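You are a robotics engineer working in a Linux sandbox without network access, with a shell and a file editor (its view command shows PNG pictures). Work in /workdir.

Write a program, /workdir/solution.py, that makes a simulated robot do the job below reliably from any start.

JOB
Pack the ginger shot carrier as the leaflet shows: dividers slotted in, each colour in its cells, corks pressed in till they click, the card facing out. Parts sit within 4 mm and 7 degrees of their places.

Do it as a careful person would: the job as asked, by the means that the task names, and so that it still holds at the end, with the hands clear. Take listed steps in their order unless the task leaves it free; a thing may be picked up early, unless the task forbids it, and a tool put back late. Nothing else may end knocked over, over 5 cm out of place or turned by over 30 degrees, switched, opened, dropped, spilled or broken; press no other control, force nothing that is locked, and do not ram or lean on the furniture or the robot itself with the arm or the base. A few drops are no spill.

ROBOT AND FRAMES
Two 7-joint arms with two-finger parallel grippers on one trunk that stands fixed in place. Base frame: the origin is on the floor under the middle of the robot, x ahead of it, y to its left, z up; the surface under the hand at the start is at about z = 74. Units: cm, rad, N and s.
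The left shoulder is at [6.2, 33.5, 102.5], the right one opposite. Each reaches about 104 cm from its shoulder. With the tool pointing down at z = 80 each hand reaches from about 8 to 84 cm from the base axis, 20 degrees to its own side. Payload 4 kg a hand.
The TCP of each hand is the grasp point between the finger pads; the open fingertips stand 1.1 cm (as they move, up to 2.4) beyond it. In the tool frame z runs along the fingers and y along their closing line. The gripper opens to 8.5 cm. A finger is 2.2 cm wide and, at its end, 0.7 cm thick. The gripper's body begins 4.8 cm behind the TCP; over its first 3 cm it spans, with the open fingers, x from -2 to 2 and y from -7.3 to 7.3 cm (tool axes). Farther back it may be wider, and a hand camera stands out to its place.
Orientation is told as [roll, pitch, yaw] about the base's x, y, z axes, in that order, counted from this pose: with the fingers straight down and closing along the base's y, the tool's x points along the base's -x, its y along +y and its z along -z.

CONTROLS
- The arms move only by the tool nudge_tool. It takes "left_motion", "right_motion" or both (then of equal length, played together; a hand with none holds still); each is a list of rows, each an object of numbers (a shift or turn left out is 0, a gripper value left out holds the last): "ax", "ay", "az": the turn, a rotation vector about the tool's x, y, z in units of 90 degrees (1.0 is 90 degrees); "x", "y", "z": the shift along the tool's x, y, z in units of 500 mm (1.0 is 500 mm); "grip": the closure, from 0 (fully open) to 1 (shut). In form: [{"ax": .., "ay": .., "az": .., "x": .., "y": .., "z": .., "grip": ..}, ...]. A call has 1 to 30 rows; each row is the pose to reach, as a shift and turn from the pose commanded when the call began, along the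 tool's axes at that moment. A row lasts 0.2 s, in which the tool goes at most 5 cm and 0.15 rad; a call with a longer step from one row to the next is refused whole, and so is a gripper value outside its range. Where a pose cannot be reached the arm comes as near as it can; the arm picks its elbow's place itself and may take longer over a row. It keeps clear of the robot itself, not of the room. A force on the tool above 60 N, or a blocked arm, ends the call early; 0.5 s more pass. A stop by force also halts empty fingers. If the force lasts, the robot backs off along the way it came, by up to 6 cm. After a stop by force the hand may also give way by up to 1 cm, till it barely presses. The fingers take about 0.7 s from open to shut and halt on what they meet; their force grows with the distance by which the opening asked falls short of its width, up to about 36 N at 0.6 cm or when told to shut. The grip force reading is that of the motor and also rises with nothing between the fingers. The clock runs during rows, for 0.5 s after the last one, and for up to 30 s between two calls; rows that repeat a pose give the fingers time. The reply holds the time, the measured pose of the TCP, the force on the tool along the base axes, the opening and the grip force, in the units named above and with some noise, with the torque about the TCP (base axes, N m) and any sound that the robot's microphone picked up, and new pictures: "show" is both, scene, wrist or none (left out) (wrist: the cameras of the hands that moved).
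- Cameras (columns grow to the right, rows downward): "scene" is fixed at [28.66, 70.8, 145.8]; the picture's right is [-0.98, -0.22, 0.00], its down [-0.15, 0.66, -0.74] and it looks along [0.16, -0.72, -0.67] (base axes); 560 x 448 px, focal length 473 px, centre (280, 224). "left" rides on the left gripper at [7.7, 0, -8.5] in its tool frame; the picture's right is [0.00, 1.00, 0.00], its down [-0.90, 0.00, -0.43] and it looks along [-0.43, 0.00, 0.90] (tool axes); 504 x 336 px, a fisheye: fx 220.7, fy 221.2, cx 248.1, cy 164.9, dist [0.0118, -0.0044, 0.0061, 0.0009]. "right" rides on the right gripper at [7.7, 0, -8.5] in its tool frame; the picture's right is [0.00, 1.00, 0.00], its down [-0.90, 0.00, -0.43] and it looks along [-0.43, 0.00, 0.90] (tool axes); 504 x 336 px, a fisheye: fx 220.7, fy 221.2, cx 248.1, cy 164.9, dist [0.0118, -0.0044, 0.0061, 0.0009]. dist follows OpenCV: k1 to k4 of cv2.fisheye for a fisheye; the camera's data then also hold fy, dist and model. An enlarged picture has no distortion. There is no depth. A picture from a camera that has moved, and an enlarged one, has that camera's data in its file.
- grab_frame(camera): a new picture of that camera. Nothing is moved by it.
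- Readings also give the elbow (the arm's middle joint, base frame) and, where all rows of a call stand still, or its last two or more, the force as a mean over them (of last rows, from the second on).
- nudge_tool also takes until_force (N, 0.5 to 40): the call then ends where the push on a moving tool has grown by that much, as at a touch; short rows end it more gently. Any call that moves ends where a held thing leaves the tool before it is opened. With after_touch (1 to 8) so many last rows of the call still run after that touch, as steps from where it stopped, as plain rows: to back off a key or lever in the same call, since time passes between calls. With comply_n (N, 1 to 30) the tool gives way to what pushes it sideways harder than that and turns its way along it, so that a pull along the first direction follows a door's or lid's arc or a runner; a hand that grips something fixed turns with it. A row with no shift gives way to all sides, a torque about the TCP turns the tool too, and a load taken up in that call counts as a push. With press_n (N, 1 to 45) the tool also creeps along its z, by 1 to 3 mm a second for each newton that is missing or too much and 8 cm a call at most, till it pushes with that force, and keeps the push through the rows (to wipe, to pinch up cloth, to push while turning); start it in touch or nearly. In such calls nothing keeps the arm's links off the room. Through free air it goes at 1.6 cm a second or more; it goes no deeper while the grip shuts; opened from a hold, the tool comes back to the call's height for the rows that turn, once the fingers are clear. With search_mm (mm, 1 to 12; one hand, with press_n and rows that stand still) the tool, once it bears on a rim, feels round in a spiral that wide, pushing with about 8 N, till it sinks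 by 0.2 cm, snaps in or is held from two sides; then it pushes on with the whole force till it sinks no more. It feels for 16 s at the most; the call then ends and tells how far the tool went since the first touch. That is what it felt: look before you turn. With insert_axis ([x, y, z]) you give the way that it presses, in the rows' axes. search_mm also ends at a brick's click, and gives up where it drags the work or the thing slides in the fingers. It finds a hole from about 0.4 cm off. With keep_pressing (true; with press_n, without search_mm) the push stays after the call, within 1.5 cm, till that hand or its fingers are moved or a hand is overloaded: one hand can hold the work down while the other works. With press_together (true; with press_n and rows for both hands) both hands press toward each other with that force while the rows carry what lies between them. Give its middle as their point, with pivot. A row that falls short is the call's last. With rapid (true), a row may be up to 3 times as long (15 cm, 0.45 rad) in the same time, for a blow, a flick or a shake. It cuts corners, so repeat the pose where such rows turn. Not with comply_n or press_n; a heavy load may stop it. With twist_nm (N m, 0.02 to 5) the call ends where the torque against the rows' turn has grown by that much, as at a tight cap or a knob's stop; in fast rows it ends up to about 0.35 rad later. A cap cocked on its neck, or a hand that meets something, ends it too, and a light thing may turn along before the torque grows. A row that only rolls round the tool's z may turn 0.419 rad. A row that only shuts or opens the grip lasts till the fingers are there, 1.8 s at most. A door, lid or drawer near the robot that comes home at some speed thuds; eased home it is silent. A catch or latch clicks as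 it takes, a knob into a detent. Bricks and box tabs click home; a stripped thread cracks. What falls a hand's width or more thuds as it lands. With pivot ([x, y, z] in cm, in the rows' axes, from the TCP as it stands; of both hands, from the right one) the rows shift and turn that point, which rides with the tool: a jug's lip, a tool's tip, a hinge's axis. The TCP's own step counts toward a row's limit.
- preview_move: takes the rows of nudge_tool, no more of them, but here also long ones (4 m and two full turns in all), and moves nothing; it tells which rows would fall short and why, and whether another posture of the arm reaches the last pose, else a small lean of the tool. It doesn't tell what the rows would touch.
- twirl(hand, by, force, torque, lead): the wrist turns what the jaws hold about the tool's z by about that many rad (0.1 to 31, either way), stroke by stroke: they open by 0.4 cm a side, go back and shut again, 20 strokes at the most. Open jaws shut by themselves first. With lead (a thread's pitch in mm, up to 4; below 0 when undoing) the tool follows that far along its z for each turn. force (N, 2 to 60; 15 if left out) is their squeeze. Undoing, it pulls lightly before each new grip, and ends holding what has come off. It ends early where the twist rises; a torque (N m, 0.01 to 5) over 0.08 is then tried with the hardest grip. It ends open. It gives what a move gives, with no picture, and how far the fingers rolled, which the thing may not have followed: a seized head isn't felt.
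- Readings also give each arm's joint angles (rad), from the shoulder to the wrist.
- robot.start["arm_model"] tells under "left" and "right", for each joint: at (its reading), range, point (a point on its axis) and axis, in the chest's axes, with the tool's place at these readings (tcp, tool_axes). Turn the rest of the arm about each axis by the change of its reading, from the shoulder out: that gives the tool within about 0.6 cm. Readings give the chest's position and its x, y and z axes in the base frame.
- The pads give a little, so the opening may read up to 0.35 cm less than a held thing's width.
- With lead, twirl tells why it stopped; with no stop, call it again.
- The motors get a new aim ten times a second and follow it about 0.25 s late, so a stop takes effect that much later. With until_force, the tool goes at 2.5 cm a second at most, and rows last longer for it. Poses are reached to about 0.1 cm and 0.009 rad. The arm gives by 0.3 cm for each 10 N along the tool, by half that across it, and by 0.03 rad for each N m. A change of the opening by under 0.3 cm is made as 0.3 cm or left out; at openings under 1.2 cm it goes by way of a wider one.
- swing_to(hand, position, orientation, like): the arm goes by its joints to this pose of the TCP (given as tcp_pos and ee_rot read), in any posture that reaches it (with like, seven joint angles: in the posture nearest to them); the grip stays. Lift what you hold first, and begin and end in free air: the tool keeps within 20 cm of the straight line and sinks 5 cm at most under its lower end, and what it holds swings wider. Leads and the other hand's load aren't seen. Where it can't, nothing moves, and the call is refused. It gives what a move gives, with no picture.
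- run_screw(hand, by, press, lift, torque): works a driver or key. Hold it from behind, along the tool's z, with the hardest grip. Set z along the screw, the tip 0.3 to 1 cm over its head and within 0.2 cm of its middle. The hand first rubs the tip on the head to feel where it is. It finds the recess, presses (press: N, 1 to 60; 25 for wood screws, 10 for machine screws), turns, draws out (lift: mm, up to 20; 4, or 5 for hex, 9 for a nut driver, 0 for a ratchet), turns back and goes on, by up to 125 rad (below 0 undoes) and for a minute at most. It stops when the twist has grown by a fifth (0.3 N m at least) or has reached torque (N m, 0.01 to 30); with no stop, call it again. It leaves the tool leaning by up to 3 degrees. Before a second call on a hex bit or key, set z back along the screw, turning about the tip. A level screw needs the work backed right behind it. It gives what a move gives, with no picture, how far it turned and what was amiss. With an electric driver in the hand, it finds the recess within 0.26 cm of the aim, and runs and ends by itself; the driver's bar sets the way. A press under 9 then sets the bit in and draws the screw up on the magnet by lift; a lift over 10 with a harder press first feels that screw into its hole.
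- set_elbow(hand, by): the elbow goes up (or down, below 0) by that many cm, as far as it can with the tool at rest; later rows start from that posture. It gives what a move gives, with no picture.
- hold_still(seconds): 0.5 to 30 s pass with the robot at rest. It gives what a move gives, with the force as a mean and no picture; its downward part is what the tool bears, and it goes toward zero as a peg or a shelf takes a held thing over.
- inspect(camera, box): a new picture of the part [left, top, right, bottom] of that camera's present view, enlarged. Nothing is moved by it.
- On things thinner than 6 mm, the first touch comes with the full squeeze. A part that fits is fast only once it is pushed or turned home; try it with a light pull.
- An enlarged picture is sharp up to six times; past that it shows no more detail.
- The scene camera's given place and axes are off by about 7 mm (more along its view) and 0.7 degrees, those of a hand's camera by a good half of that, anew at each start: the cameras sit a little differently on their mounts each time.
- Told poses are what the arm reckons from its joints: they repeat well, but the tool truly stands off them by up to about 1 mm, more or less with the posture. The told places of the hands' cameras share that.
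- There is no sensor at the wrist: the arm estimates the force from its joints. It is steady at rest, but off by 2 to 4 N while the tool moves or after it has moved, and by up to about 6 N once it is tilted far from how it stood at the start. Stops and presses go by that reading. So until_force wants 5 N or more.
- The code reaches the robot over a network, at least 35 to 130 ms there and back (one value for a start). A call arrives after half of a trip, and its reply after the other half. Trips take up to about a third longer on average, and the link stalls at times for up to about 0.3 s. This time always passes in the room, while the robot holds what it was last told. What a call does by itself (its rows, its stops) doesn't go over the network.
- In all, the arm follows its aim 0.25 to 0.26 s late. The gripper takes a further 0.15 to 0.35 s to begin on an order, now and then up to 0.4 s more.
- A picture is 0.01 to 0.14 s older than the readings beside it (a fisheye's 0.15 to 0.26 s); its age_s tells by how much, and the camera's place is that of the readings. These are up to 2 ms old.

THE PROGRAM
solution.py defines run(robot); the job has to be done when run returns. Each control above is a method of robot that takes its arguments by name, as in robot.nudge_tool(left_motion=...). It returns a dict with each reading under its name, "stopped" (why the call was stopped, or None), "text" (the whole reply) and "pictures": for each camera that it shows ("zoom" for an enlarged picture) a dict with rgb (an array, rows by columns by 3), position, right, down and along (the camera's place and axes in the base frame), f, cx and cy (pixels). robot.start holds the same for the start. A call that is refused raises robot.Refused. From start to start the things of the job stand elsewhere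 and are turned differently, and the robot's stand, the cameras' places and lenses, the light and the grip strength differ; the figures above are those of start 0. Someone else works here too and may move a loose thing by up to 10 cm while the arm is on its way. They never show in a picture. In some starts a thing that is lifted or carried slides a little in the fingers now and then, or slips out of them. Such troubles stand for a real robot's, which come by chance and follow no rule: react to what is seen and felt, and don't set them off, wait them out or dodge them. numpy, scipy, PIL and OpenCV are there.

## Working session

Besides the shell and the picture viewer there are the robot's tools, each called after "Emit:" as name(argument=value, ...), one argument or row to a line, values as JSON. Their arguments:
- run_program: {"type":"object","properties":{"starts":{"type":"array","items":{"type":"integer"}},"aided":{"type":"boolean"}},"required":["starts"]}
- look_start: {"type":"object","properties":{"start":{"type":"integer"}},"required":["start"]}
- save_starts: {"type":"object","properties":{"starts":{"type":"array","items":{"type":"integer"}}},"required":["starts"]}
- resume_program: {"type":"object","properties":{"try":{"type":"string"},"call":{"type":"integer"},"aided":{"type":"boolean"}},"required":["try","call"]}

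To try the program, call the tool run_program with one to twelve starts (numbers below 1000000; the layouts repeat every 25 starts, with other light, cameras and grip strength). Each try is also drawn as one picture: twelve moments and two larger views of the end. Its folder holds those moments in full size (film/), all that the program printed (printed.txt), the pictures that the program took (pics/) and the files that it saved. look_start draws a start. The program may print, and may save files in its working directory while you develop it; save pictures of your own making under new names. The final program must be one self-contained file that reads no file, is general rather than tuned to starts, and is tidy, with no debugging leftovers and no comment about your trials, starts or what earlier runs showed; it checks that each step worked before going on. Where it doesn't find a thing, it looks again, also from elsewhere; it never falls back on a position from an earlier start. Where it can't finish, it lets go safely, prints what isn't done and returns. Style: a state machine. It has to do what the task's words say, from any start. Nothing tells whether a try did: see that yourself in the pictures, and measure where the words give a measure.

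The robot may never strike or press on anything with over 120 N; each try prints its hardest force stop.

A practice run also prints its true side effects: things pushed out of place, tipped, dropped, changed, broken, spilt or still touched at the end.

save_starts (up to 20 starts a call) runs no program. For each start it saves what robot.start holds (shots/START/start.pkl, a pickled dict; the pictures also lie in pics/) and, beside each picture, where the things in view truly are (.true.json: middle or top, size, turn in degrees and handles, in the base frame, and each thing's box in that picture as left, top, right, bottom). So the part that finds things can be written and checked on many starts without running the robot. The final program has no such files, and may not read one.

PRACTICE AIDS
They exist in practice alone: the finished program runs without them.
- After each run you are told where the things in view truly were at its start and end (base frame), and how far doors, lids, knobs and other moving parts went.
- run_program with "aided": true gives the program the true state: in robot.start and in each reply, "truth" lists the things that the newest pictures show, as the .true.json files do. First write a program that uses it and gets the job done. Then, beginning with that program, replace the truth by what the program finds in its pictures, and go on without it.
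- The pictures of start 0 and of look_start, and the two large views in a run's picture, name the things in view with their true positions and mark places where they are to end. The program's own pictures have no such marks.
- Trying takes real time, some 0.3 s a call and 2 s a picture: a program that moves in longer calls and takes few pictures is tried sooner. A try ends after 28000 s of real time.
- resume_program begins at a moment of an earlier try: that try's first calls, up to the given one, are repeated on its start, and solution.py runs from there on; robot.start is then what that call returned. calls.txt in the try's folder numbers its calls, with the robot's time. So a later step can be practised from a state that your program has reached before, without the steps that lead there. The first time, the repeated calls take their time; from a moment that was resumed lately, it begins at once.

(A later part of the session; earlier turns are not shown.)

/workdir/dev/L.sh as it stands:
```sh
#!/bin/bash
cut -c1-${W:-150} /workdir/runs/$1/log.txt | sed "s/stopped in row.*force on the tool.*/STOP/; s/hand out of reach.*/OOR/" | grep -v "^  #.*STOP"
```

View /workdir/runs/030_start0/film.png

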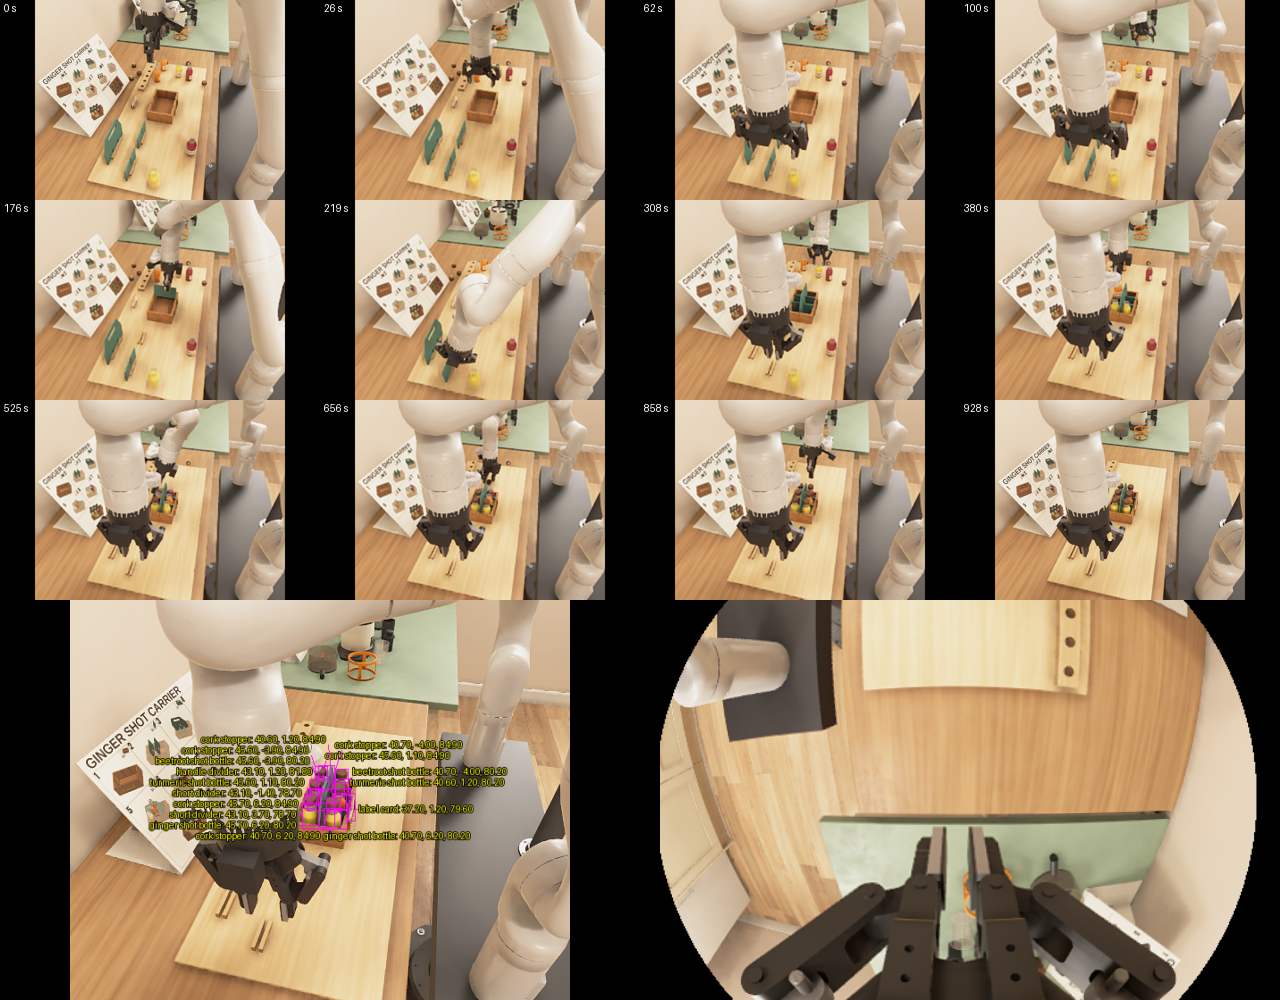

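Emit:
run_program(
  starts=[10,11,13,14,15,17,19,20,21,23,24,12],
  aided=true,
)

```text
start 10: the program ran to its end; ended at 982 s after 621 calls; force stops 0; side effects: none; picture: runs/031_start10/film.png
truly, at the start (base frame, cm): short divider middle [58.0, 34.0, 78.1], turned -90.0 degrees; short divider middle [58.0, 20.0, 78.1], turned -90.0 degrees; handle divider middle [67.0, 27.0, 81.2], turned -90.0 degrees; ginger shot bottle middle [45.9, -33.9, 79.6], turned 132.0 degrees; ginger shot bottle middle [50.5, 20.6, 79.6], turned -178.0 degrees; turmeric shot bottle middle [41.4, -4.8, 79.6], turned -138.0 degrees; turmeric shot bottle middle [78.5, -32.8, 75.9], turned -86.0 degrees; beetroot shot bottle middle [62.9, 47.9, 75.9], turned -4.0 degrees; beetroot shot bottle middle [45.0, -24.8, 79.6], turned -10.0 degrees; label card middle [67.5, 1.0, 77.6], turned -90.0 degrees; cork stopper middle [54.4, -29.4, 76.3], turned -67.0 degrees; cork stopper middle [36.9, -24.0, 76.3], turned 177.0 degrees; cork stopper middle [52.0, -37.4, 76.3], turned 166.0 degrees; cork stopper middle [46.9, -46.3, 75.3], turned 2.0 degrees; cork stopper middle [60.7, -19.7, 76.3], turned -179.0 degrees; cork stopper middle [57.4, -38.6, 76.3], turned 140.0 degrees
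truly, at the end (base frame, cm): short divider middle [53.0, 3.6, 78.7], turned -180.0 degrees; short divider middle [53.1, -1.5, 78.7], turned 0.0 degrees; handle divider middle [53.0, 1.1, 81.8], turned -90.0 degrees; ginger shot bottle middle [50.5, 6.2, 80.2], turned -137.0 degrees; ginger shot bottle middle [55.6, 6.3, 80.2], turned 2.0 degrees; turmeric shot bottle middle [55.6, 1.3, 80.2], turned 42.0 degrees; turmeric shot bottle middle [50.6, 1.1, 80.2], turned -105.0 degrees; beetroot shot bottle middle [50.6, -3.9, 80.2], turned -38.0 degrees; beetroot shot bottle middle [55.7, -4.0, 80.2], turned 177.0 degrees; label card middle [47.2, 1.0, 79.6], turned -90.0 degrees; cork stopper middle [55.6, 1.3, 84.9], turned 94.0 degrees; cork stopper middle [50.5, 6.2, 84.9], turned -1.0 degrees; cork stopper middle [50.6, 1.1, 84.9], turned -13.0 degrees; cork stopper middle [50.6, -3.9, 84.9], turned 29.0 degrees; cork stopper middle [55.6, 6.3, 84.9], turned 91.0 degrees; cork stopper middle [55.7, -4.0, 84.9], turned -54.0 degrees
The card slipped out of the fingers.
The carrier is packed.

start 11: the program ran to its end; ended at 688 s after 449 calls; force stops 0; side effects: none; picture: runs/031_start11/film.png
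truly, at the start (base frame, cm): short divider middle [48.0, 34.0, 78.1], turned -90.0 degrees; short divider middle [48.0, 20.0, 78.1], turned -90.0 degrees; handle divider middle [57.0, 27.0, 81.2], turned -90.0 degrees; ginger shot bottle middle [27.3, 7.0, 79.6], turned -109.0 degrees; ginger shot bottle middle [27.1, 27.8, 79.6], turned -119.0 degrees; turmeric shot bottle middle [28.2, -8.6, 79.6], turned 111.0 degrees; turmeric shot bottle middle [29.1, -17.7, 79.6], turned 118.0 degrees; beetroot shot bottle middle [40.5, 21.4, 79.6], turned 115.0 degrees; beetroot shot bottle middle [30.2, -26.1, 79.6], turned 55.0 degrees; label card middle [57.5, 1.0, 77.6], turned -90.0 degrees; cork stopper middle [50.9, -41.4, 75.3], turned 20.0 degrees; cork stopper middle [41.0, -23.1, 76.3], turned -107.0 degrees; cork stopper middle [42.6, -34.9, 76.3], turned 43.0 degrees; cork stopper middle [49.9, -35.9, 76.3], turned -98.0 degrees; cork stopper middle [63.5, -33.6, 75.2], turned -79.0 degrees; cork stopper middle [51.6, -22.3, 76.3], turned 74.0 degrees
truly, at the end (base frame, cm): short divider middle [43.1, 3.7, 78.7], turned 180.0 degrees; short divider middle [43.1, -1.5, 78.7], turned 0.0 degrees; handle divider middle [43.1, 1.1, 81.8], turned -90.0 degrees; ginger shot bottle middle [45.7, 6.2, 80.2], turned 71.0 degrees; ginger shot bottle middle [40.7, 6.3, 80.2], turned 61.0 degrees; turmeric shot bottle middle [45.6, 1.1, 80.2], turned 22.0 degrees; turmeric shot bottle middle [40.7, 1.2, 80.2], turned -62.0 degrees; beetroot shot bottle middle [45.6, -3.9, 80.2], turned -155.0 degrees; beetroot shot bottle middle [40.4, -4.0, 80.2], turned 145.0 degrees; label card middle [37.2, 1.1, 79.6], turned -90.0 degrees; cork stopper middle [45.6, -3.9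, 84.9], turned -70.0 degrees; cork stopper middle [45.7, 6.2, 84.9], turned 74.0 degrees; cork stopper middle [45.6, 1.1, 84.9], turned -124.0 degrees; cork stopper middle [40.7, 1.2, 84.9], turned 66.0 degrees; cork stopper middle [40.4, -4.0, 84.9], turned 81.0 degrees; cork stopper middle [40.7, 6.3, 84.9], turned -104.0 degrees
The carrier is packed.

start 13: the program ran to its end; ended at 813 s after 526 calls; force stops 0; side effects: none; picture: runs/031_start13/film.png
truly, at the start (base frame, cm): short divider middle [58.0, 29.0, 78.1], turned -90.0 degrees; short divider middle [58.0, 15.0, 78.1], turned -90.0 degrees; handle divider middle [67.0, 22.0, 81.2], turned -90.0 degrees; ginger shot bottle middle [41.0, 4.6, 79.6], turned -86.0 degrees; ginger shot bottle middle [62.5, 14.7, 79.6], turned -56.0 degrees; turmeric shot bottle middle [59.0, -43.1, 79.6], turned 80.0 degrees; turmeric shot bottle middle [45.3, -33.2, 79.6], turned 12.0 degrees; beetroot shot bottle middle [43.4, -17.2, 79.6], turned 96.0 degrees; beetroot shot bottle middle [45.4, -42.5, 79.6], turned 117.0 degrees; label card middle [67.5, -4.0, 77.6], turned -90.0 degrees; cork stopper middle [51.6, -33.5, 76.3], turned -18.0 degrees; cork stopper middle [56.4, -28.3, 76.3], turned 13.0 degrees; cork stopper middle [76.5, -32.7, 75.3], turned 117.0 degrees; cork stopper middle [54.1, -22.8, 76.3], turned 9.0 degrees; cork stopper middle [57.1, -33.6, 76.3], turned 88.0 degrees; cork stopper middle [71.0, -26.4, 76.3], turned -61.0 degrees
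truly, at the end (base frame, cm): short divider middle [53.2, -1.4, 78.7], turned -180.0 degrees; short divider middle [53.2, -6.4, 78.7], turned 0.0 degrees; handle divider middle [53.2, -3.9, 81.8], turned -90.0 degrees; ginger shot bottle middle [55.6, 1.2, 80.2], turned 98.0 degrees; ginger shot bottle middle [50.7, 1.2, 80.2], turned 125.0 degrees; turmeric shot bottle middle [50.6, -3.9, 80.2], turned -100.0 degrees; turmeric shot bottle middle [55.6, -3.8, 80.2], turned -78.0 degrees; beetroot shot bottle middle [55.7, -9.0, 80.2], turned -83.0 degrees; beetroot shot bottle middle [50.7, -9.0, 80.2], turned -66.0 degrees; label card middle [47.2, -3.9, 79.6], turned -90.0 degrees; cork stopper middle [55.6, -3.8, 84.9], turned 152.0 degrees; cork stopper middle [55.7, -9.0, 84.9], turned 147.0 degrees; cork stopper middle [50.7, -9.0, 84.9], turned -100.0 degrees; cork stopper middle [55.6, 1.2, 84.9], turned -179.0 degrees; cork stopper middle [50.6, -3.9, 84.9], turned -62.0 degrees; cork stopper middle [50.7, 1.2, 84.9], turned 119.0 degrees
The short divider slipped out of the fingers.
The cork slipped out of the fingers.
The cork slipped out of the fingers.
The carrier is packed.

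start 14: the program ran to its end; ended at 732 s after 461 calls; force stops 0; side effects: none; picture: runs/031_start14/film.png
truly, at the start (base frame, cm): short divider middle [58.0, 34.0, 78.1], turned -90.0 degrees; short divider middle [58.0, 20.0, 78.1], turned -90.0 degrees; handle divider middle [67.0, 27.0, 81.2], turned -90.0 degrees; ginger shot bottle middle [49.1, -20.5, 79.6], turned 142.0 degrees; ginger shot bottle middle [46.5, 24.6, 79.6], turned 89.0 degrees; turmeric shot bottle middle [57.3, -24.5, 79.6], turned -58.0 degrees; turmeric shot bottle middle [39.7, -31.1, 79.6], turned 4.0 degrees; beetroot shot bottle middle [48.1, 18.4, 79.6], turned 179.0 degrees; beetroot shot bottle middle [36.1, -24.4, 79.6], turned -144.0 degrees; label card middle [67.5, 1.0, 77.6], turned -90.0 degrees; cork stopper middle [50.8, -28.7, 76.3], turned -79.0 degrees; cork stopper middle [37.8, -6.9, 76.3], turned 147.0 degrees; cork stopper middle [40.8, -14.5, 76.3], turned 142.0 degrees; cork stopper middle [65.2, -46.7, 75.3], turned 24.0 degrees; cork stopper middle [59.0, -38.6, 76.3], turned -153.0 degrees; cork stopper middle [46.8, -36.4, 76.3], turned -161.0 degrees
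truly, at the end (base frame, cm): short divider middle [53.1, 3.6, 78.7], turned -180.0 degrees; short divider middle [53.1, -1.5, 78.7], turned 0.0 degrees; handle divider middle [53.1, 1.0, 81.8], turned -90.0 degrees; ginger shot bottle middle [55.8, 6.2, 80.2], turned 52.0 degrees; ginger shot bottle middle [50.5, 6.3, 80.2], turned -1.0 degrees; turmeric shot bottle middle [55.6, 1.1, 80.2], turned -144.0 degrees; turmeric shot bottle middle [50.7, 1.1, 80.2], turned -176.0 degrees; beetroot shot bottle middle [55.6, -4.0, 80.2], turned -91.0 degrees; beetroot shot bottle middle [50.7, -4.0, 80.2], turned -58.0 degrees; label card middle [47.1, 1.1, 79.6], turned -90.0 degrees; cork stopper middle [55.6, 1.1, 84.9], turned 104.0 degrees; cork stopper middle [55.8, 6.2, 84.9], turned -32.0 degrees; cork stopper middle [50.5, 6.3, 84.9], turned -38.0 degrees; cork stopper middle [50.7, -4.0, 84.9], turned -51.0 degrees; cork stopper middle [55.6, -4.0, 84.9], turned 26.0 degrees; cork stopper middle [50.7, 1.1, 84.9], turned 20.0 degrees
The turmeric bottle slipped out of the fingers.
The carrier is packed.

start 15: the program ran to its end; ended at 823 s after 540 calls; force stops 0; side effects: none; picture: runs/031_start15/film.png
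truly, at the start (base frame, cm): short divider middle [48.0, 34.0, 78.1], turned -90.0 degrees; short divider middle [48.0, 20.0, 78.1], turned -90.0 degrees; handle divider middle [57.0, 27.0, 81.2], turned -90.0 degrees; ginger shot bottle middle [47.6, -23.4, 79.6], turned -136.0 degrees; ginger shot bottle middle [41.1, 18.5, 79.6], turned -100.0 degrees; turmeric shot bottle middle [34.3, -34.7, 79.6], turned -71.0 degrees; turmeric shot bottle middle [33.9, -26.6, 79.6], turned -145.0 degrees; beetroot shot bottle middle [36.6, 32.5, 79.6], turned 147.0 degrees; beetroot shot bottle middle [25.6, -27.3, 79.6], turned -153.0 degrees; label card middle [57.5, 1.0, 77.6], turned -90.0 degrees; cork stopper middle [29.4, -10.7, 76.3], turned 67.0 degrees; cork stopper middle [52.0, -36.0, 76.3], turned -136.0 degrees; cork stopper middle [31.4, -2.1, 76.3], turned -35.0 degrees; cork stopper middle [69.0, -28.6, 75.3], turned -170.0 degrees; cork stopper middle [42.2, -45.3, 75.3], turned 164.0 degrees; cork stopper middle [61.9, -35.1, 76.3], turned 63.0 degrees
truly, at the end (base frame, cm): short divider middle [43.1, 3.6, 78.7], turned -180.0 degrees; short divider middle [43.1, -1.5, 78.7], turned 0.0 degrees; handle divider middle [43.1, 1.1, 81.8], turned -90.0 degrees; ginger shot bottle middle [40.6, 6.3, 80.2], turned -44.0 degrees; ginger shot bottle middle [45.7, 6.3, 80.2], turned 80.0 degrees; turmeric shot bottle middle [40.7, 1.0, 80.2], turned 107.0 degrees; turmeric shot bottle middle [45.6, 1.1, 80.2], turned 46.0 degrees; beetroot shot bottle middle [45.5, -3.9, 80.2], turned -124.0 degrees; beetroot shot bottle middle [40.7, -4.0, 80.2], turned -35.0 degrees; label card middle [37.2, 1.1, 79.6], turned -90.0 degrees; cork stopper middle [40.6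, 6.3, 84.9], turned -113.0 degrees; cork stopper middle [45.6, 1.1, 84.9], turned 47.0 degrees; cork stopper middle [45.7, 6.3, 84.9], turned 145.0 degrees; cork stopper middle [45.5, -3.9, 84.9], turned -142.0 degrees; cork stopper middle [40.7, -4.0, 84.9], turned 180.0 degrees; cork stopper middle [40.7, 1.0, 84.9], turned -130.0 degrees
The turmeric bottle slipped out of the fingers.
The carrier is packed.

start 17: the program ran to its end; ended at 729 s after 483 calls; force stops 0; side effects: none; picture: runs/031_start17/film.png
truly, at the start (base frame, cm): short divider middle [53.0, 39.0, 78.1], turned -90.0 degrees; short divider middle [53.0, 25.0, 78.1], turned -90.0 degrees; handle divider middle [62.0, 32.0, 81.2], turned -90.0 degrees; ginger shot bottle middle [34.4, 2.5, 79.6], turned -33.0 degrees; ginger shot bottle middle [66.3, 34.5, 79.6], turned -174.0 degrees; turmeric shot bottle middle [55.6, -31.3, 79.6], turned 68.0 degrees; turmeric shot bottle middle [40.9, -15.3, 79.6], turned -87.0 degrees; beetroot shot bottle middle [36.1, -4.3, 79.6], turned -67.0 degrees; beetroot shot bottle middle [34.8, -23.4, 79.6], turned 162.0 degrees; label card middle [62.5, 6.0, 77.6], turned -90.0 degrees; cork stopper middle [49.2, -16.8, 76.3], turned -107.0 degrees; cork stopper middle [54.4, -21.6, 76.3], turned -38.0 degrees; cork stopper middle [64.2, -36.3, 75.3], turned 48.0 degrees; cork stopper middle [47.7, -32.5, 76.3], turned 5.0 degrees; cork stopper middle [39.4, -29.8, 76.3], turned -146.0 degrees; cork stopper middle [49.4, -22.2, 76.3], turned 104.0 degrees
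truly, at the end (base frame, cm): short divider middle [48.1, 8.7, 78.7], turned 0.0 degrees; short divider middle [48.1, 3.6, 78.7], turned 0.0 degrees; handle divider middle [48.1, 6.1, 81.8], turned -90.0 degrees; ginger shot bottle middle [50.5, 11.2, 80.2], turned 147.0 degrees; ginger shot bottle middle [45.5, 11.2, 80.2], turned 96.0 degrees; turmeric shot bottle middle [45.6, 6.1, 80.2], turned -111.0 degrees; turmeric shot bottle middle [50.7, 6.1, 80.2], turned -177.0 degrees; beetroot shot bottle middle [50.6, 1.0, 80.2], turned 113.0 degrees; beetroot shot bottle middle [45.6, 0.9, 80.2], turned -18.0 degrees; label card middle [42.1, 6.0, 79.6], turned -90.0 degrees; cork stopper middle [50.5, 11.2, 84.9], turned 118.0 degrees; cork stopper middle [50.7, 6.1, 84.9], turned 142.0 degrees; cork stopper middle [45.6, 0.9, 84.9], turned 138.0 degrees; cork stopper middle [50.6, 1.0, 84.9], turned -177.0 degrees; cork stopper middle [45.6, 6.1, 84.9], turned 33.0 degrees; cork stopper middle [45.5, 11.2, 84.9], turned -77.0 degrees
The carrier is packed.

start 19: the program ran to its end; ended at 784 s after 483 calls; force stops 0; side effects: none; picture: runs/031_start19/film.png
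truly, at the start (base frame, cm): short divider middle [48.0, 24.0, 78.1], turned -90.0 degrees; short divider middle [48.0, 10.0, 78.1], turned -90.0 degrees; handle divider middle [57.0, 17.0, 81.2], turned -90.0 degrees; ginger shot bottle middle [26.6, -5.1, 79.6], turned 146.0 degrees; ginger shot bottle middle [28.4, 26.3, 79.6], turned -62.0 degrees; turmeric shot bottle middle [51.1, -55.6, 75.9], turned -1.0 degrees; turmeric shot bottle middle [41.2, -33.0, 79.6], turned 112.0 degrees; beetroot shot bottle middle [43.7, 26.7, 79.6], turned -176.0 degrees; beetroot shot bottle middle [32.9, -23.9, 79.6], turned 20.0 degrees; label card middle [57.5, -9.0, 77.6], turned -90.0 degrees; cork stopper middle [50.5, -33.0, 76.3], turned 14.0 degrees; cork stopper middle [28.6, -29.9, 76.3], turned 125.0 degrees; cork stopper middle [61.1, -48.9, 76.3], turned -91.0 degrees; cork stopper middle [34.1, -40.6, 76.3], turned -65.0 degrees; cork stopper middle [40.5, -41.0, 76.3], turned 118.0 degrees; cork stopper middle [45.7, -49.2, 76.3], turned 119.0 degrees
truly, at the end (base frame, cm): short divider middle [43.1, -6.4, 78.7], turned 180.0 degrees; short divider middle [43.1, -11.5, 78.7], turned 0.0 degrees; handle divider middle [43.1, -9.0, 81.8], turned -90.0 degrees; ginger shot bottle middle [45.7, -3.8, 80.2], turned -34.0 degrees; ginger shot bottle middle [40.7, -3.8, 80.2], turned -152.0 degrees; turmeric shot bottle middle [40.6, -8.8, 80.2], turned 33.0 degrees; turmeric shot bottle middle [45.6, -8.9, 80.2], turned 21.0 degrees; beetroot shot bottle middle [40.6, -13.9, 80.2], turned 94.0 degrees; beetroot shot bottle middle [45.6, -13.9, 80.2], turned -70.0 degrees; label card middle [37.1, -9.0, 79.6], turned -90.0 degrees; cork stopper middle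 [45.7, -3.8, 84.9], turned -76.0 degrees; cork stopper middle [40.7, -3.8, 84.9], turned -53.0 degrees; cork stopper middle [40.6, -13.9, 84.9], turned 102.0 degrees; cork stopper middle [40.6, -8.8, 84.9], turned -22.0 degrees; cork stopper middle [45.6, -8.9, 84.9], turned -60.0 degrees; cork stopper middle [45.6, -13.9, 84.9], turned -60.0 degrees
The carrier is packed.

start 20: the program ran to its end; ended at 380 s after 307 calls; force stops 0; side effects: none; picture: runs/031_start20/film.png
truly, at the start (base frame, cm): short divider middle [48.0, 34.0, 78.1], turned -90.0 degrees; short divider middle [48.0, 20.0, 78.1], turned -90.0 degrees; handle divider middle [57.0, 27.0, 81.2], turned -90.0 degrees; ginger shot bottle middle [31.5, 4.4, 79.6], turned 24.0 degrees; ginger shot bottle middle [29.0, 22.1, 79.6], turned 124.0 degrees; turmeric shot bottle middle [38.0, -24.4, 79.6], turned -97.0 degrees; turmeric shot bottle middle [25.9, -24.6, 79.6], turned 105.0 degrees; beetroot shot bottle middle [52.1, 40.0, 79.6], turned 111.0 degrees; beetroot shot bottle middle [68.4, -32.6, 75.9], turned 92.0 degrees; label card middle [57.5, 1.0, 77.6], turned -90.0 degrees; cork stopper middle [51.8, -22.3, 76.3], turned -103.0 degrees; cork stopper middle [46.2, -19.3, 76.3], turned 175.0 degrees; cork stopper middle [33.3, -13.5, 76.3], turned -4.0 degrees; cork stopper middle [44.9, -33.2, 76.3], turned 13.0 degrees; cork stopper middle [35.2, -31.4, 76.3], turned 64.0 degrees; cork stopper middle [54.1, -41.3, 75.3], turned 7.0 degrees
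truly, at the end (base frame, cm): short divider middle [43.0, -1.6, 78.7], turned 0.0 degrees; short divider middle [43.6, 16.2, 75.2], turned -74.0 degrees; handle divider middle [57.0, 27.0, 81.2], turned -90.0 degrees; ginger shot bottle middle [31.5, 4.4, 79.6], turned 24.0 degrees; ginger shot bottle middle [29.0, 22.1, 79.6], turned 124.0 degrees; turmeric shot bottle middle [38.0, -24.4, 79.6], turned -97.0 degrees; turmeric shot bottle middle [25.9, -24.6, 79.6], turned 105.0 degrees; beetroot shot bottle middle [52.1, 40.0, 79.6], turned 111.0 degrees; beetroot shot bottle middle [68.4, -32.6, 75.9], turned 92.0 degrees; label card middle [57.5, 1.0, 77.6], turned -90.0 degrees; cork stopper middle [51.8, -22.3, 76.3], turned -103.0 degrees; cork stopper middle [46.2, -19.3, 76.3], turned 175.0 degrees; cork stopper middle [33.3, -13.5, 76.3], turned -4.0 degrees; cork stopper middle [44.9, -33.2, 76.3], turned 13.0 degrees; cork stopper middle [35.2, -31.4, 76.3], turned 64.0 degrees; cork stopper middle [54.1, -41.3, 75.3], turned 7.0 degrees
The short divider slipped out of the fingers.
Not done: short divider, handle divider, ginger bottle, ginger bottle, turmeric bottle, turmeric bottle, beetroot bottle, beetroot bottle, cork, cork, cork, cork, cork, cork, card

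start 21: the program ran to its end; ended at 757 s after 475 calls; force stops 0; side effects: none; picture: runs/031_start21/film.png
truly, at the start (base frame, cm): short divider middle [58.0, 29.0, 78.1], turned -90.0 degrees; short divider middle [58.0, 15.0, 78.1], turned -90.0 degrees; handle divider middle [67.0, 22.0, 81.2], turned -90.0 degrees; ginger shot bottle middle [36.8, -24.7, 79.6], turned 61.0 degrees; ginger shot bottle middle [35.5, 28.1, 79.6], turned -151.0 degrees; turmeric shot bottle middle [37.9, -12.1, 79.6], turned -177.0 degrees; turmeric shot bottle middle [36.5, -1.2, 79.6], turned -83.0 degrees; beetroot shot bottle middle [50.5, 21.6, 79.6], turned 17.0 degrees; beetroot shot bottle middle [58.2, -31.6, 79.6], turned 92.0 degrees; label card middle [67.5, -4.0, 77.6], turned -90.0 degrees; cork stopper middle [42.9, -29.7, 76.3], turned 156.0 degrees; cork stopper middle [73.4, -37.2, 75.2], turned 151.0 degrees; cork stopper middle [59.6, -39.5, 76.3], turned -55.0 degrees; cork stopper middle [50.5, -33.9, 76.3], turned -177.0 degrees; cork stopper middle [57.2, -24.9, 76.3], turned -106.0 degrees; cork stopper middle [42.6, -43.9, 76.3], turned -137.0 degrees
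truly, at the end (base frame, cm): short divider middle [53.1, -1.4, 78.7], turned 180.0 degrees; short divider middle [53.1, -6.5, 78.7], turned 0.0 degrees; handle divider middle [53.1, -3.9, 81.8], turned -90.0 degrees; ginger shot bottle middle [55.7, 1.2, 80.2], turned -29.0 degrees; ginger shot bottle middle [50.5, 1.1, 80.2], turned 119.0 degrees; turmeric shot bottle middle [50.7, -3.9, 80.2], turned -87.0 degrees; turmeric shot bottle middle [55.7, -4.0, 80.2], turned 96.0 degrees; beetroot shot bottle middle [55.6, -8.9, 80.2], turned 107.0 degrees; beetroot shot bottle middle [50.7, -9.1, 80.2], turned -178.0 degrees; label card middle [47.2, -3.9, 79.6], turned -90.0 degrees; cork stopper middle [50.5, 1.1, 84.9], turned -24.0 degrees; cork stopper middle [50.7, -9.1, 84.9], turned -17.0 degrees; cork stopper middle [50.7, -3.9, 84.9], turned 126.0 degrees; cork stopper middle [55.7, -4.0, 84.9], turned 2.0 degrees; cork stopper middle [55.7, 1.2, 84.9], turned 75.0 degrees; cork stopper middle [55.6, -8.9, 84.9], turned 27.0 degrees
The carrier is packed.

start 23: the program ran to its end; ended at 523 s after 380 calls; force stops 0; side effects: gs bottle0 broken; spilled 53 ml or g; something was spilt; picture: runs/031_start23/film.png
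truly, at the start (base frame, cm): short divider middle [53.0, 39.0, 78.1], turned -90.0 degrees; short divider middle [53.0, 25.0, 78.1], turned -90.0 degrees; handle divider middle [62.0, 32.0, 81.2], turned -90.0 degrees; ginger shot bottle middle [31.4, -30.8, 79.6], turned 162.0 degrees; ginger shot bottle middle [37.2, 29.5, 79.6], turned 21.0 degrees; turmeric shot bottle middle [38.1, -33.7, 79.6], turned -18.0 degrees; turmeric shot bottle middle [30.2, 11.9, 79.6], turned 88.0 degrees; beetroot shot bottle middle [36.6, 3.3, 79.6], turned 6.0 degrees; beetroot shot bottle middle [51.1, -33.2, 79.6], turned -42.0 degrees; label card middle [62.5, 6.0, 77.6], turned -90.0 degrees; cork stopper middle [37.9, -8.4, 76.3], turned -161.0 degrees; cork stopper middle [65.6, -26.7, 76.4], turned 134.0 degrees; cork stopper middle [47.6, -15.4, 76.3], turned -123.0 degrees; cork stopper middle [34.1, -23.6, 76.3], turned 99.0 degrees; cork stopper middle [54.3, -22.2, 76.3], turned 109.0 degrees; cork stopper middle [73.0, -34.0, 75.3], turned -91.0 degrees
truly, at the end (base frame, cm): short divider middle [48.0, 3.4, 78.7], turned 180.0 degrees; short divider middle [48.0, 8.6, 78.7], turned 180.0 degrees; handle divider middle [48.0, 6.0, 81.8], turned -90.0 degrees; ginger shot bottle middle [-893.7, -29.4, -5997.3], turned 141.0 degrees; ginger shot bottle middle [50.5, 11.0, 80.2], turned -143.0 degrees; turmeric shot bottle middle [38.1, -33.7, 79.6], turned -18.0 degrees; turmeric shot bottle middle [30.2, 11.9, 79.6], turned 88.0 degrees; beetroot shot bottle middle [36.6, 3.3, 79.6], turned 6.0 degrees; beetroot shot bottle middle [51.1, -33.2, 79.6], turned -42.0 degrees; label card middle [62.5, 6.0, 77.6], turned -90.0 degrees; cork stopper middle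 [37.9, -8.4, 76.3], turned -161.0 degrees; cork stopper middle [65.6, -26.7, 76.4], turned 134.0 degrees; cork stopper middle [47.6, -15.4, 76.3], turned -123.0 degrees; cork stopper middle [34.1, -23.6, 76.3], turned 99.0 degrees; cork stopper middle [54.3, -22.2, 76.3], turned 109.0 degrees; cork stopper middle [73.0, -34.0, 75.3], turned -91.0 degrees
The short divider slipped out of the fingers.
The ginger bottle slipped out of the fingers.
Not done: ginger bottle, turmeric bottle, turmeric bottle, beetroot bottle, beetroot bottle, cork, cork, cork, cork, cork, cork, card

start 24: the program ran to its end; ended at 749 s after 456 calls; force stops 0; side effects: none; picture: runs/031_start24/film.png
truly, at the start (base frame, cm): short divider middle [48.0, 24.0, 78.1], turned -90.0 degrees; short divider middle [48.0, 10.0, 78.1], turned -90.0 degrees; handle divider middle [57.0, 17.0, 81.2], turned -90.0 degrees; ginger shot bottle middle [32.1, -10.2, 79.6], turned -159.0 degrees; ginger shot bottle middle [26.7, 15.1, 79.6], turned -46.0 degrees; turmeric shot bottle middle [26.8, -39.5, 79.6], turned 123.0 degrees; turmeric shot bottle middle [35.1, -38.9, 79.6], turned -82.0 degrees; beetroot shot bottle middle [30.2, 1.9, 79.6], turned 46.0 degrees; beetroot shot bottle middle [34.1, -21.3, 79.6], turned -83.0 degrees; label card middle [57.5, -9.0, 77.6], turned -90.0 degrees; cork stopper middle [47.6, -33.6, 76.3], turned 166.0 degrees; cork stopper middle [33.2, -47.7, 76.3], turned -109.0 degrees; cork stopper middle [62.8, -51.3, 75.3], turned -53.0 degrees; cork stopper middle [63.1, -37.8, 75.3], turned 114.0 degrees; cork stopper middle [28.8, -24.8, 76.3], turned 16.0 degrees; cork stopper middle [45.3, -47.9, 76.3], turned 100.0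 degrees
truly, at the end (base frame, cm): short divider middle [43.2, -6.4, 78.7], turned -180.0 degrees; short divider middle [43.1, -11.5, 78.7], turned 0.0 degrees; handle divider middle [43.1, -9.0, 81.8], turned -90.0 degrees; ginger shot bottle middle [45.7, -3.7, 80.2], turned 21.0 degrees; ginger shot bottle middle [40.8, -3.9, 80.2], turned -138.0 degrees; turmeric shot bottle middle [40.7, -8.9, 80.2], turned -57.0 degrees; turmeric shot bottle middle [45.5, -8.9, 80.2], turned -172.0 degrees; beetroot shot bottle middle [40.7, -14.1, 80.2], turned -134.0 degrees; beetroot shot bottle middle [45.7, -14.0, 80.2], turned 97.0 degrees; label card middle [37.2, -8.9, 79.6], turned -90.0 degrees; cork stopper middle [40.8, -3.9, 84.9], turned -40.0 degrees; cork stopper middle [45.7, -14.0, 84.9], turned 72.0 degrees; cork stopper middle [40.7, -14.1, 84.9], turned -177.0 degrees; cork stopper middle [45.5, -8.9, 84.9], turned -77.0 degrees; cork stopper middle [45.7, -3.7, 84.9], turned -163.0 degrees; cork stopper middle [40.7, -8.9, 84.9], turned -77.0 degrees
The cork slipped out of the fingers.
The carrier is packed.

start 12: the program ran to its end; ended at 734 s after 481 calls; force stops 0; side effects: none; picture: runs/031_start12/film.png
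truly, at the start (base frame, cm): short divider middle [53.0, 29.0, 78.1], turned -90.0 degrees; short divider middle [53.0, 15.0, 78.1], turned -90.0 degrees; handle divider middle [62.0, 22.0, 81.2], turned -90.0 degrees; ginger shot bottle middle [56.2, -27.6, 79.6], turned 6.0 degrees; ginger shot bottle middle [48.9, 20.0, 79.6], turned -156.0 degrees; turmeric shot bottle middle [49.5, -29.9, 79.6], turned -105.0 degrees; turmeric shot bottle middle [30.8, -17.2, 79.6], turned 128.0 degrees; beetroot shot bottle middle [46.0, 26.2, 79.6], turned -15.0 degrees; beetroot shot bottle middle [41.7, -32.1, 79.6], turned 171.0 degrees; label card middle [62.5, -4.0, 77.6], turned -90.0 degrees; cork stopper middle [35.5, -8.1, 76.3], turned -60.0 degrees; cork stopper middle [37.2, -17.0, 76.3], turned -157.0 degrees; cork stopper middle [30.4, -23.6, 76.3], turned 0.0 degrees; cork stopper middle [33.9, -36.8, 76.3], turned 117.0 degrees; cork stopper middle [66.2, -34.6, 76.3], turned 128.0 degrees; cork stopper middle [48.8, -44.0, 76.3], turned -114.0 degrees
truly, at the end (base frame, cm): short divider middle [48.1, -1.4, 78.7], turned 180.0 degrees; short divider middle [48.0, -6.4, 78.7], turned 0.0 degrees; handle divider middle [48.1, -3.9, 81.8], turned -90.0 degrees; ginger shot bottle middle [45.6, 1.3, 80.2], turned 96.0 degrees; ginger shot bottle middle [50.6, 1.2, 80.2], turned 24.0 degrees; turmeric shot bottle middle [45.6, -3.9, 80.2], turned 75.0 degrees; turmeric shot bottle middle [50.6, -3.8, 80.2], turned -52.0 degrees; beetroot shot bottle middle [45.6, -8.9, 80.2], turned -106.0 degrees; beetroot shot bottle middle [50.6, -8.9, 80.2], turned -9.0 degrees; label card middle [42.2, -4.0, 79.6], turned -90.0 degrees; cork stopper middle [50.6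, 1.2, 84.9], turned -133.0 degrees; cork stopper middle [45.6, 1.3, 84.9], turned 24.0 degrees; cork stopper middle [50.6, -3.8, 84.9], turned -180.0 degrees; cork stopper middle [50.6, -8.9, 84.9], turned -49.0 degrees; cork stopper middle [45.6, -3.9, 84.9], turned -51.0 degrees; cork stopper middle [45.6, -8.9, 84.9], turned 66.0 degrees
The carrier is packed.
```

```bash
cd /workdir/dev; python3 res.py 031 | cut -c1-330; W=170 ./L.sh 031_start20 | grep -v "fit#.*crat" | tail -62 | head -50
```

```text
031_start10 t982 study9 set6 search3 The card slipped out of the fingers.|The carrier is packed. :: grasp>SEARCH[6]#268 grasp>SEARCH[14]#512
031_start11 t688 study2 set1 search0 The carrier is packed. :: 
031_start12 t734 study3 set0 search1 The carrier is packed. :: check>SEARCH[1]#151
031_start13 t812 study7 set3 search3 The short divider slipped out of the fingers.|The cork slipped out of the fingers.|The cork slipped out of the fingers.|The carrier is packed. :: 
031_start14 t732 study3 set1 search1 The turmeric bottle slipped out of the fingers.|The carrier is packed. :: 
031_start15 t823 study4 set4 search1 The turmeric bottle slipped out of the fingers.|The carrier is packed. :: 
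031_start17 t729 study4 set0 search1 The carrier is packed. :: study>SURVEY[None]#68 grasp>SEARCH[4]#229
031_start19 t784 study2 set2 search0 The carrier is packed. :: 
031_start20 t380 study19 set0 search8 le divider, ginger bottle, ginger bottle, turmeric bottle, turmeric bottle, beetroot bottle, beetroot bottle, cork, cork, cork, cork, cork, cork, card :: choose>SURVEY[0]#141 grasp>SEARCH[1]#177 grasp>SEARCH[1]#196 grasp>SEARCH[1]#215 grasp>SEARCH[1]#234 grasp>SEARCH[1]#253 grasp>SEARCH[1]#2
031_start21 t757 study2 set2 search0 The carrier is packed. :: 
031_start23 t523 study11 set0 search3  of the fingers.|Not done: ginger bottle, turmeric bottle, turmeric bottle, beetroot bottle, beetroot bottle, cork, cork, cork, cork, cork, cork, card :: grasp>SEARCH[1]#139 study>SURVEY[4]#258 study>SURVEY[4]#290 study>SURVEY[4]#316 choose>SURVEY[4]#348
031_start24 t749 study3 set0 search1 The cork slipped out of the fingers.|The carrier is packed. :: #312 t494.2 ['heard: thud', 'stopped in row 6 (right hand): 
   move#128 e[ 0.   -0.02  0.02  0.    0.    0.  ] F[-0.4  1.1  0. ] M[-0.13 -0.25  0.11] o0.48 None
   fit#129 shor[43.06 -1.57 82.7 ] T0.1 m0.79 |err[ 0.06  0.03 -0.1 ] T0 d[-0.03  0.01 -0.06] rot[-0.18  1.03  0.06]
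   move#131 e[ 0.03 -0.02  0.    0.    0.    0.  ] F[-1.   1.9  0. ] M[-0.34 -0.25  0.08] o0.48 None
   move#132 e[ 0.04 -0.02  0.8   0.   -0.5  -0.2 ] F[-0.7  1.4  0.8] M[-0.2  -0.16  0.13] o0.48 STOP
   grip#133 1.40 -> 1.4 f0.0
== insert->CHECK #134 t174 cpu0.6 
   fit#136 shor[43.03 -1.65 78.66] T0.2 m0.66 |err[ 0.03 -0.05 -0.04] T0 d[-0.06 -0.04  0.02] rot[ 0.24 -0.11 -0.2 ]
== check->CHOOSE #140 t181 cpu0.2 
== choose->SURVEY #141 t185 cpu1.0 
== survey->STUDY #172 t209 cpu1.3 
== study->CHOOSE #172 t209 cpu0.0 ha(57,27|0.65) ca(58,1|0.63) gi(32,4|0.63) tu(26,-25|0.67) tu(38,-24|0.49) gi(29,22|0.69) be(52,40|0.67) co(46,-19|0.88) co(52,-22|0.85)
== choose->GRASP #172 t209 cpu0.2 [1] left shor[43.61 16.19 75.24] T90.1 m0.61 grasp[42.55 19.95 77.11 -0.   -0.    1.85] o7.3 packs=False HAND-OVER
   fit#175 shor[43.65 16.16 75.24] T90.1 m0.83 |err[ 0.05 -0.04  0.04] T90 d[ 0.04 -0.03 -0.  ] rot[ 0.   -0.   -0.34]
   move#176 to[42.58 19.92 77.1  -0.   -0.    1.84] at[42.6  19.9  77.93  0.    0.    1.84] q[ 0.27  0.62 -0.09  2.04  0.11  0.48  0.86] stopped in row 2 (left hand): the
== grasp->SEARCH #177 t219 cpu0.1 
== search->STUDY #184 t226 cpu0.2 
== study->STUDY #192 t235 cpu2.5 [43.63 16.22 75.31]
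== study->CHOOSE #192 t235 cpu0.0 ha(57,27|0.65) ca(58,1|0.63) gi(32,4|0.63) tu(26,-25|0.67) tu(38,-24|0.49) gi(29,22|0.61) be(52,40|0.67) co(46,-19|0.88) co(52,-22|0.85)
== choose->GRASP #192 t235 cpu0.2 [1] left shor[43.62 16.19 75.23] T90.5 m0.70 grasp[42.56 19.94 77.12 -0.01 -0.    1.84] o7.3 packs=False HAND-OVER
   fit#194 shor[43.62 16.17 75.22] T90.5 m0.84 |err[ 0.02 -0.03  0.02] T90 d[ 0.   -0.01 -0.  ] rot[-0.   -0.    0.09]
   move#195 to[42.56 19.93 77.12 -0.01 -0.    1.84] at[42.64 19.88 77.85 -0.01  0.    1.84] q[ 0.41  0.61  0.09  2.06 -0.1   0.46  1.05] stopped in row 3 (left hand): the
== grasp->SEARCH #196 t243 cpu0.1 
== search->STUDY #203 t250 cpu0.2 
== study->STUDY #211 t259 cpu2.6 [43.67 16.19 75.31]
== study->CHOOSE #211 t259 cpu0.0 ha(57,27|0.57) ca(58,1|0.63) gi(32,4|0.63) tu(26,-25|0.67) tu(38,-24|0.49) gi(29,22|0.66) be(52,40|0.67) co(46,-19|0.88) co(52,-22|0.85)
== choose->GRASP #211 t259 cpu0.2 [1] left shor[43.61 16.18 75.23] T90.2 m0.66 grasp[42.56 19.94 77.11 -0.   -0.    1.84] o7.3 packs=False HAND-OVER
   fit#213 shor[43.64 16.17 75.23] T90.2 m0.86 |err[ 0.04 -0.03  0.03] T90 d[ 0.02 -0.01 -0.  ] rot[-0.   -0.   -0.01]
   move#214 to[42.58 19.92 77.11 -0.   -0.    1.84] at[42.58 19.91 77.9  -0.    0.    1.84] q[ 0.39  0.62  0.07  2.05 -0.08  0.47  1.04] stopped in row 2 (left hand): the
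== grasp->SEARCH #215 t267 cpu0.1 
== search->STUDY #222 t273 cpu0.2 
== study->STUDY #230 t283 cpu2.5 [43.62 16.22 75.26]
== study->CHOOSE #230 t283 cpu0.0 ha(57,27|0.64) ca(58,1|0.63) gi(32,4|0.63) tu(26,-25|0.67) tu(38,-24|0.49) gi(29,22|0.62) be(52,40|0.67) co(46,-19|0.88) co(52,-22|0.85)
== choose->GRASP #230 t283 cpu0.1 [1] left shor[43.59 16.18 75.29] T91.4 m0.70 grasp[42.51 19.93 77.03 -0.02 -0.    1.84] o7.3 packs=False HAND-OVER
   fit#232 shor[43.59 16.15 75.29] T91.4 m0.68 |err[-0.01 -0.05  0.09] T90 d[-0.   -0.04 -0.01] rot[-0.01 -0.    0.01]
   move#233 to[42.51 19.89 77.02 -0.02 -0.    1.84] at[42.48 19.9  77.78 -0.03 -0.    1.84] q[ 0.41  0.61  0.08  2.07 -0.07  0.44  1.02] stopped in row 3 (left hand): the
== grasp->SEARCH #234 t291 cpu0.0 
== search->STUDY #241 t297 cpu0.2 
== study->STUDY #249 t307 cpu2.4 [43.62 16.19 75.25]
== study->CHOOSE #249 t307 cpu0.0 ha(57,27|0.64) ca(58,1|0.63) gi(32,4|0.63) tu(26,-25|0.67) tu(38,-24|0.49) gi(29,22|0.62) be(52,40|0.67) co(46,-19|0.88) co(52,-22|0.85)
== choose->GRASP #249 t307 cpu0.2 [1] left shor[43.59 16.19 75.27] T91.2 m0.68 grasp[42.51 19.94 77.01 -0.02 -0.    1.84] o7.3 packs=False HAND-OVER
   fit#251 shor[43.65 16.13 75.26] T91.2 m0.71 |err[ 0.05 -0.07  0.06] T90 d[ 0.07 -0.06 -0.01] rot[-0.01 -0.    0.16]
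   move#252 to[42.58 19.88 77.   -0.02 -0.    1.84] at[42.6  19.92 77.81 -0.03  0.    1.84] q[ 0.42  0.61  0.1   2.07 -0.1   0.44  1.04] stopped in row 3 (left hand): the
== grasp->SEARCH #253 t314 cpu0.1 
== search->STUDY #260 t321 cpu0.2 
== study->STUDY #268 t330 cpu2.5 [43.64 16.2  75.36]
== study->CHOOSE #268 t330 cpu0.0 ha(57,27|0.66) ca(58,1|0.63) gi(32,4|0.63) tu(26,-25|0.67) tu(38,-24|0.49) gi(29,22|0.61) be(52,40|0.67) co(46,-19|0.88) co(52,-22|0.85)
== choose->GRASP #268 t330 cpu0.1 [1] left shor[43.6  16.18 75.29] T91.0 m0.65 grasp[42.53 19.93 77.06 -0.02 -0.    1.84] o7.3 packs=False HAND-OVER
   fit#270 shor[43.62 16.17 75.29] T91.0 m0.73 |err[ 0.02 -0.03  0.09] T90 d[ 0.02 -0.02 -0.01] rot[-0.01 -0.    0.19]
   move#271 to[42.55 19.92 77.05 -0.02 -0.    1.84] at[42.56 19.95 77.78 -0.02  0.01  1.84] q[ 0.42  0.61  0.1   2.07 -0.11  0.44  1.06] stopped in row 3 (left hand): the
== grasp->SEARCH #272 t338 cpu0.1 
```

```bash
cd /workdir/dev && W=200 ./L.sh 031_start23 | grep -v "fit#.*crat" | tail -42 | head -22; for r in ../runs/03[01]*; do grep -H "held thing left" $r/log.txt | grep "^.*#.*\[" | grep -v "move#" | cut -c9-140; done
```

```text
   fit#214 hand[48.01  5.89 85.96] T0.3 m0.77 |err[ 0.11 -0.11 -0.24] T0 d[ 0.04 -0.02 -0.14] rot[-0.04  0.49 -0.54]
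   move#216 e[ 0.01  0.04 -0.01  0.    0.    0.  ] F[ 1.1 -2.  -0.1] M[ 0.23  0.16 -0.02] o0.48 None
   move#217 e[-0.03  0.08  0.55  0.    0.3   0.1 ] F[ 0.6 -0.1  0.7] M[ 0.03 -0.02 -0.04] o0.48 STOP
   grip#218 1.40 -> 1.39 f0.0
== insert->CHECK #219 t314 cpu0.4 
   fit#221 hand[47.98  5.88 81.8 ] T0.3 m0.57 |err[-0.02 -0.12  0.  ] T0 d[ 0.01 -0.12 -0.01] rot[ 0.32 -0.39 -0.29]
== check->CHOOSE #225 t322 cpu0.2 
== choose->GRASP #225 t322 cpu0.4 [3] left ging[37.14 29.44 79.61] T0.0 m0.51 grasp[37.14 29.44 85.02  0.    0.    6.02] o4.1 packs=True goal[50.56 10.98 75.59] T0.00 yaw3.14
   fit#229 ging[37.22 29.47 79.61] T0.0 m0.78 |err[ 0.02 -0.03  0.01] T0 d[0.08 0.02 0.  ] rot[ 0.01 -0.02  2.19]
   fit#231 ging[37.19 29.45 79.61] T0.0 m0.76 |err[-0.01 -0.05  0.01] T0 d[-0.03 -0.01  0.  ] rot[ 0.02 -0.02  3.45]
   grip#233 0.00 -> 2.4 f33.6
== grasp->CARRY #233 t340 cpu0.1 
== carry->INSERT #235 t348 cpu0.1 
   fit#236 ging[50.53 11.02 87.59] T0.4 m0.76 |err[0.13 0.02 0.09] T0 d[0.01 0.05 0.04] rot[-0.31  0.53  0.  ]
   fit#238 ging[50.58 11.04 86.82] T0.1 m0.75 |err[0.08 0.04 0.02] T0 d[0.   0.05 0.03] rot[-0.33  0.5   0.  ]
   move#239 e[ 0.04 -0.01 -0.08  0.   -0.2   0.  ] F[ 0.7 -0.4 -0.8] M[0.07 0.09 0.06] o2.4 None
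   move#240 e[-0.01  0.03  0.87  0.    0.    0.  ] F[0.7 0.1 0.5] M[-0.02  0.2  -0.04] o2.4 STOP
   grip#241 3.40 -> 3.43 f0.0
== insert->CHECK #242 t357 cpu0.1 
   fit#243 ging[50.61 11.01 80.28] T0.4 m0.79 |err[0.11 0.01 0.08] T0 d[ 0.01 -0.06  0.1 ] rot[-0.65  0.15  0.23]
== check->CHOOSE #243 t357 cpu0.0 
== choose->GRASP #243 t357 cpu1.2 [4] right ging[ 31.32 -30.9   79.63] T0.0 m0.69 grasp[ 31.32 -30.4   85.46   0.    -0.3   -1.57] o4.1 packs=True goal[45.48 11.08 75.59] T0.00 yaw-0.00
030_start0/log.txt:  #131 t206.8 ['stopped in row 5 (left hand): the held thing left the tool; the commanded pose is now the measure
030_start0/log.txt:  #283 t431.5 ['stopped in row 4 (left hand): the held thing left the tool; the commanded pose is now the measure
030_start0/log.txt:  #528 t826.0 ['heard: thud', 'stopped in row 11 (right hand): the held thing left the tool; the commanded pose i
030_start6/log.txt:  #440 t706.3 ['heard: thud', 'stopped in row 3 (right hand): the held thing left the tool; the commanded pose is
030_start8/log.txt:  #194 t271.1 ['stopped in row 6 (left hand): the held thing left the tool; the commanded pose is now the measure
031_start10/log.txt:  #586 t926.0 ['stopped in row 2 (right hand): the held thing left the tool; the commanded pose is now the measu
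031_start13/log.txt:  #92 t135.8 ['stopped in row 5 (left hand): the held thing left the tool; the commanded pose is now the measure
031_start13/log.txt:  #300 t448.3 ['stopped in row 8 (right hand): the held thing left the tool; the commanded pose is now the measu
031_start13/log.txt:  #335 t499.8 ['stopped in row 6 (right hand): the held thing left the tool; the commanded pose is now the measu
031_start14/log.txt:  #212 t316.0 ['stopped in row 6 (right hand): the held thing left the tool; the commanded pose is now the measu
031_start15/log.txt:  #256 t359.3 ['stopped in row 7 (right hand): the held thing left the tool; the commanded pose is now the measu
031_start20/log.txt:  #86 t111.3 ['stopped in row 4 (left hand): the held thing left the tool; the commanded pose is now the measure
031_start23/log.txt:  #86 t122.0 ['stopped in row 5 (left hand): the held thing left the tool; the commanded pose is now the measure
031_start23/log.txt:  #137 t194.2 ['stopped in row 1 (left hand): the held thing left the tool; the commanded pose is now the measur
031_start23/log.txt:  #251 t371.8 ['stopped in row 8 (right hand): the held thing left the tool; the commanded pose is now the measu
031_start24/log.txt:  #312 t494.2 ['heard: thud', 'stopped in row 6 (right hand): the held thing left the tool; the commanded pose i
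```

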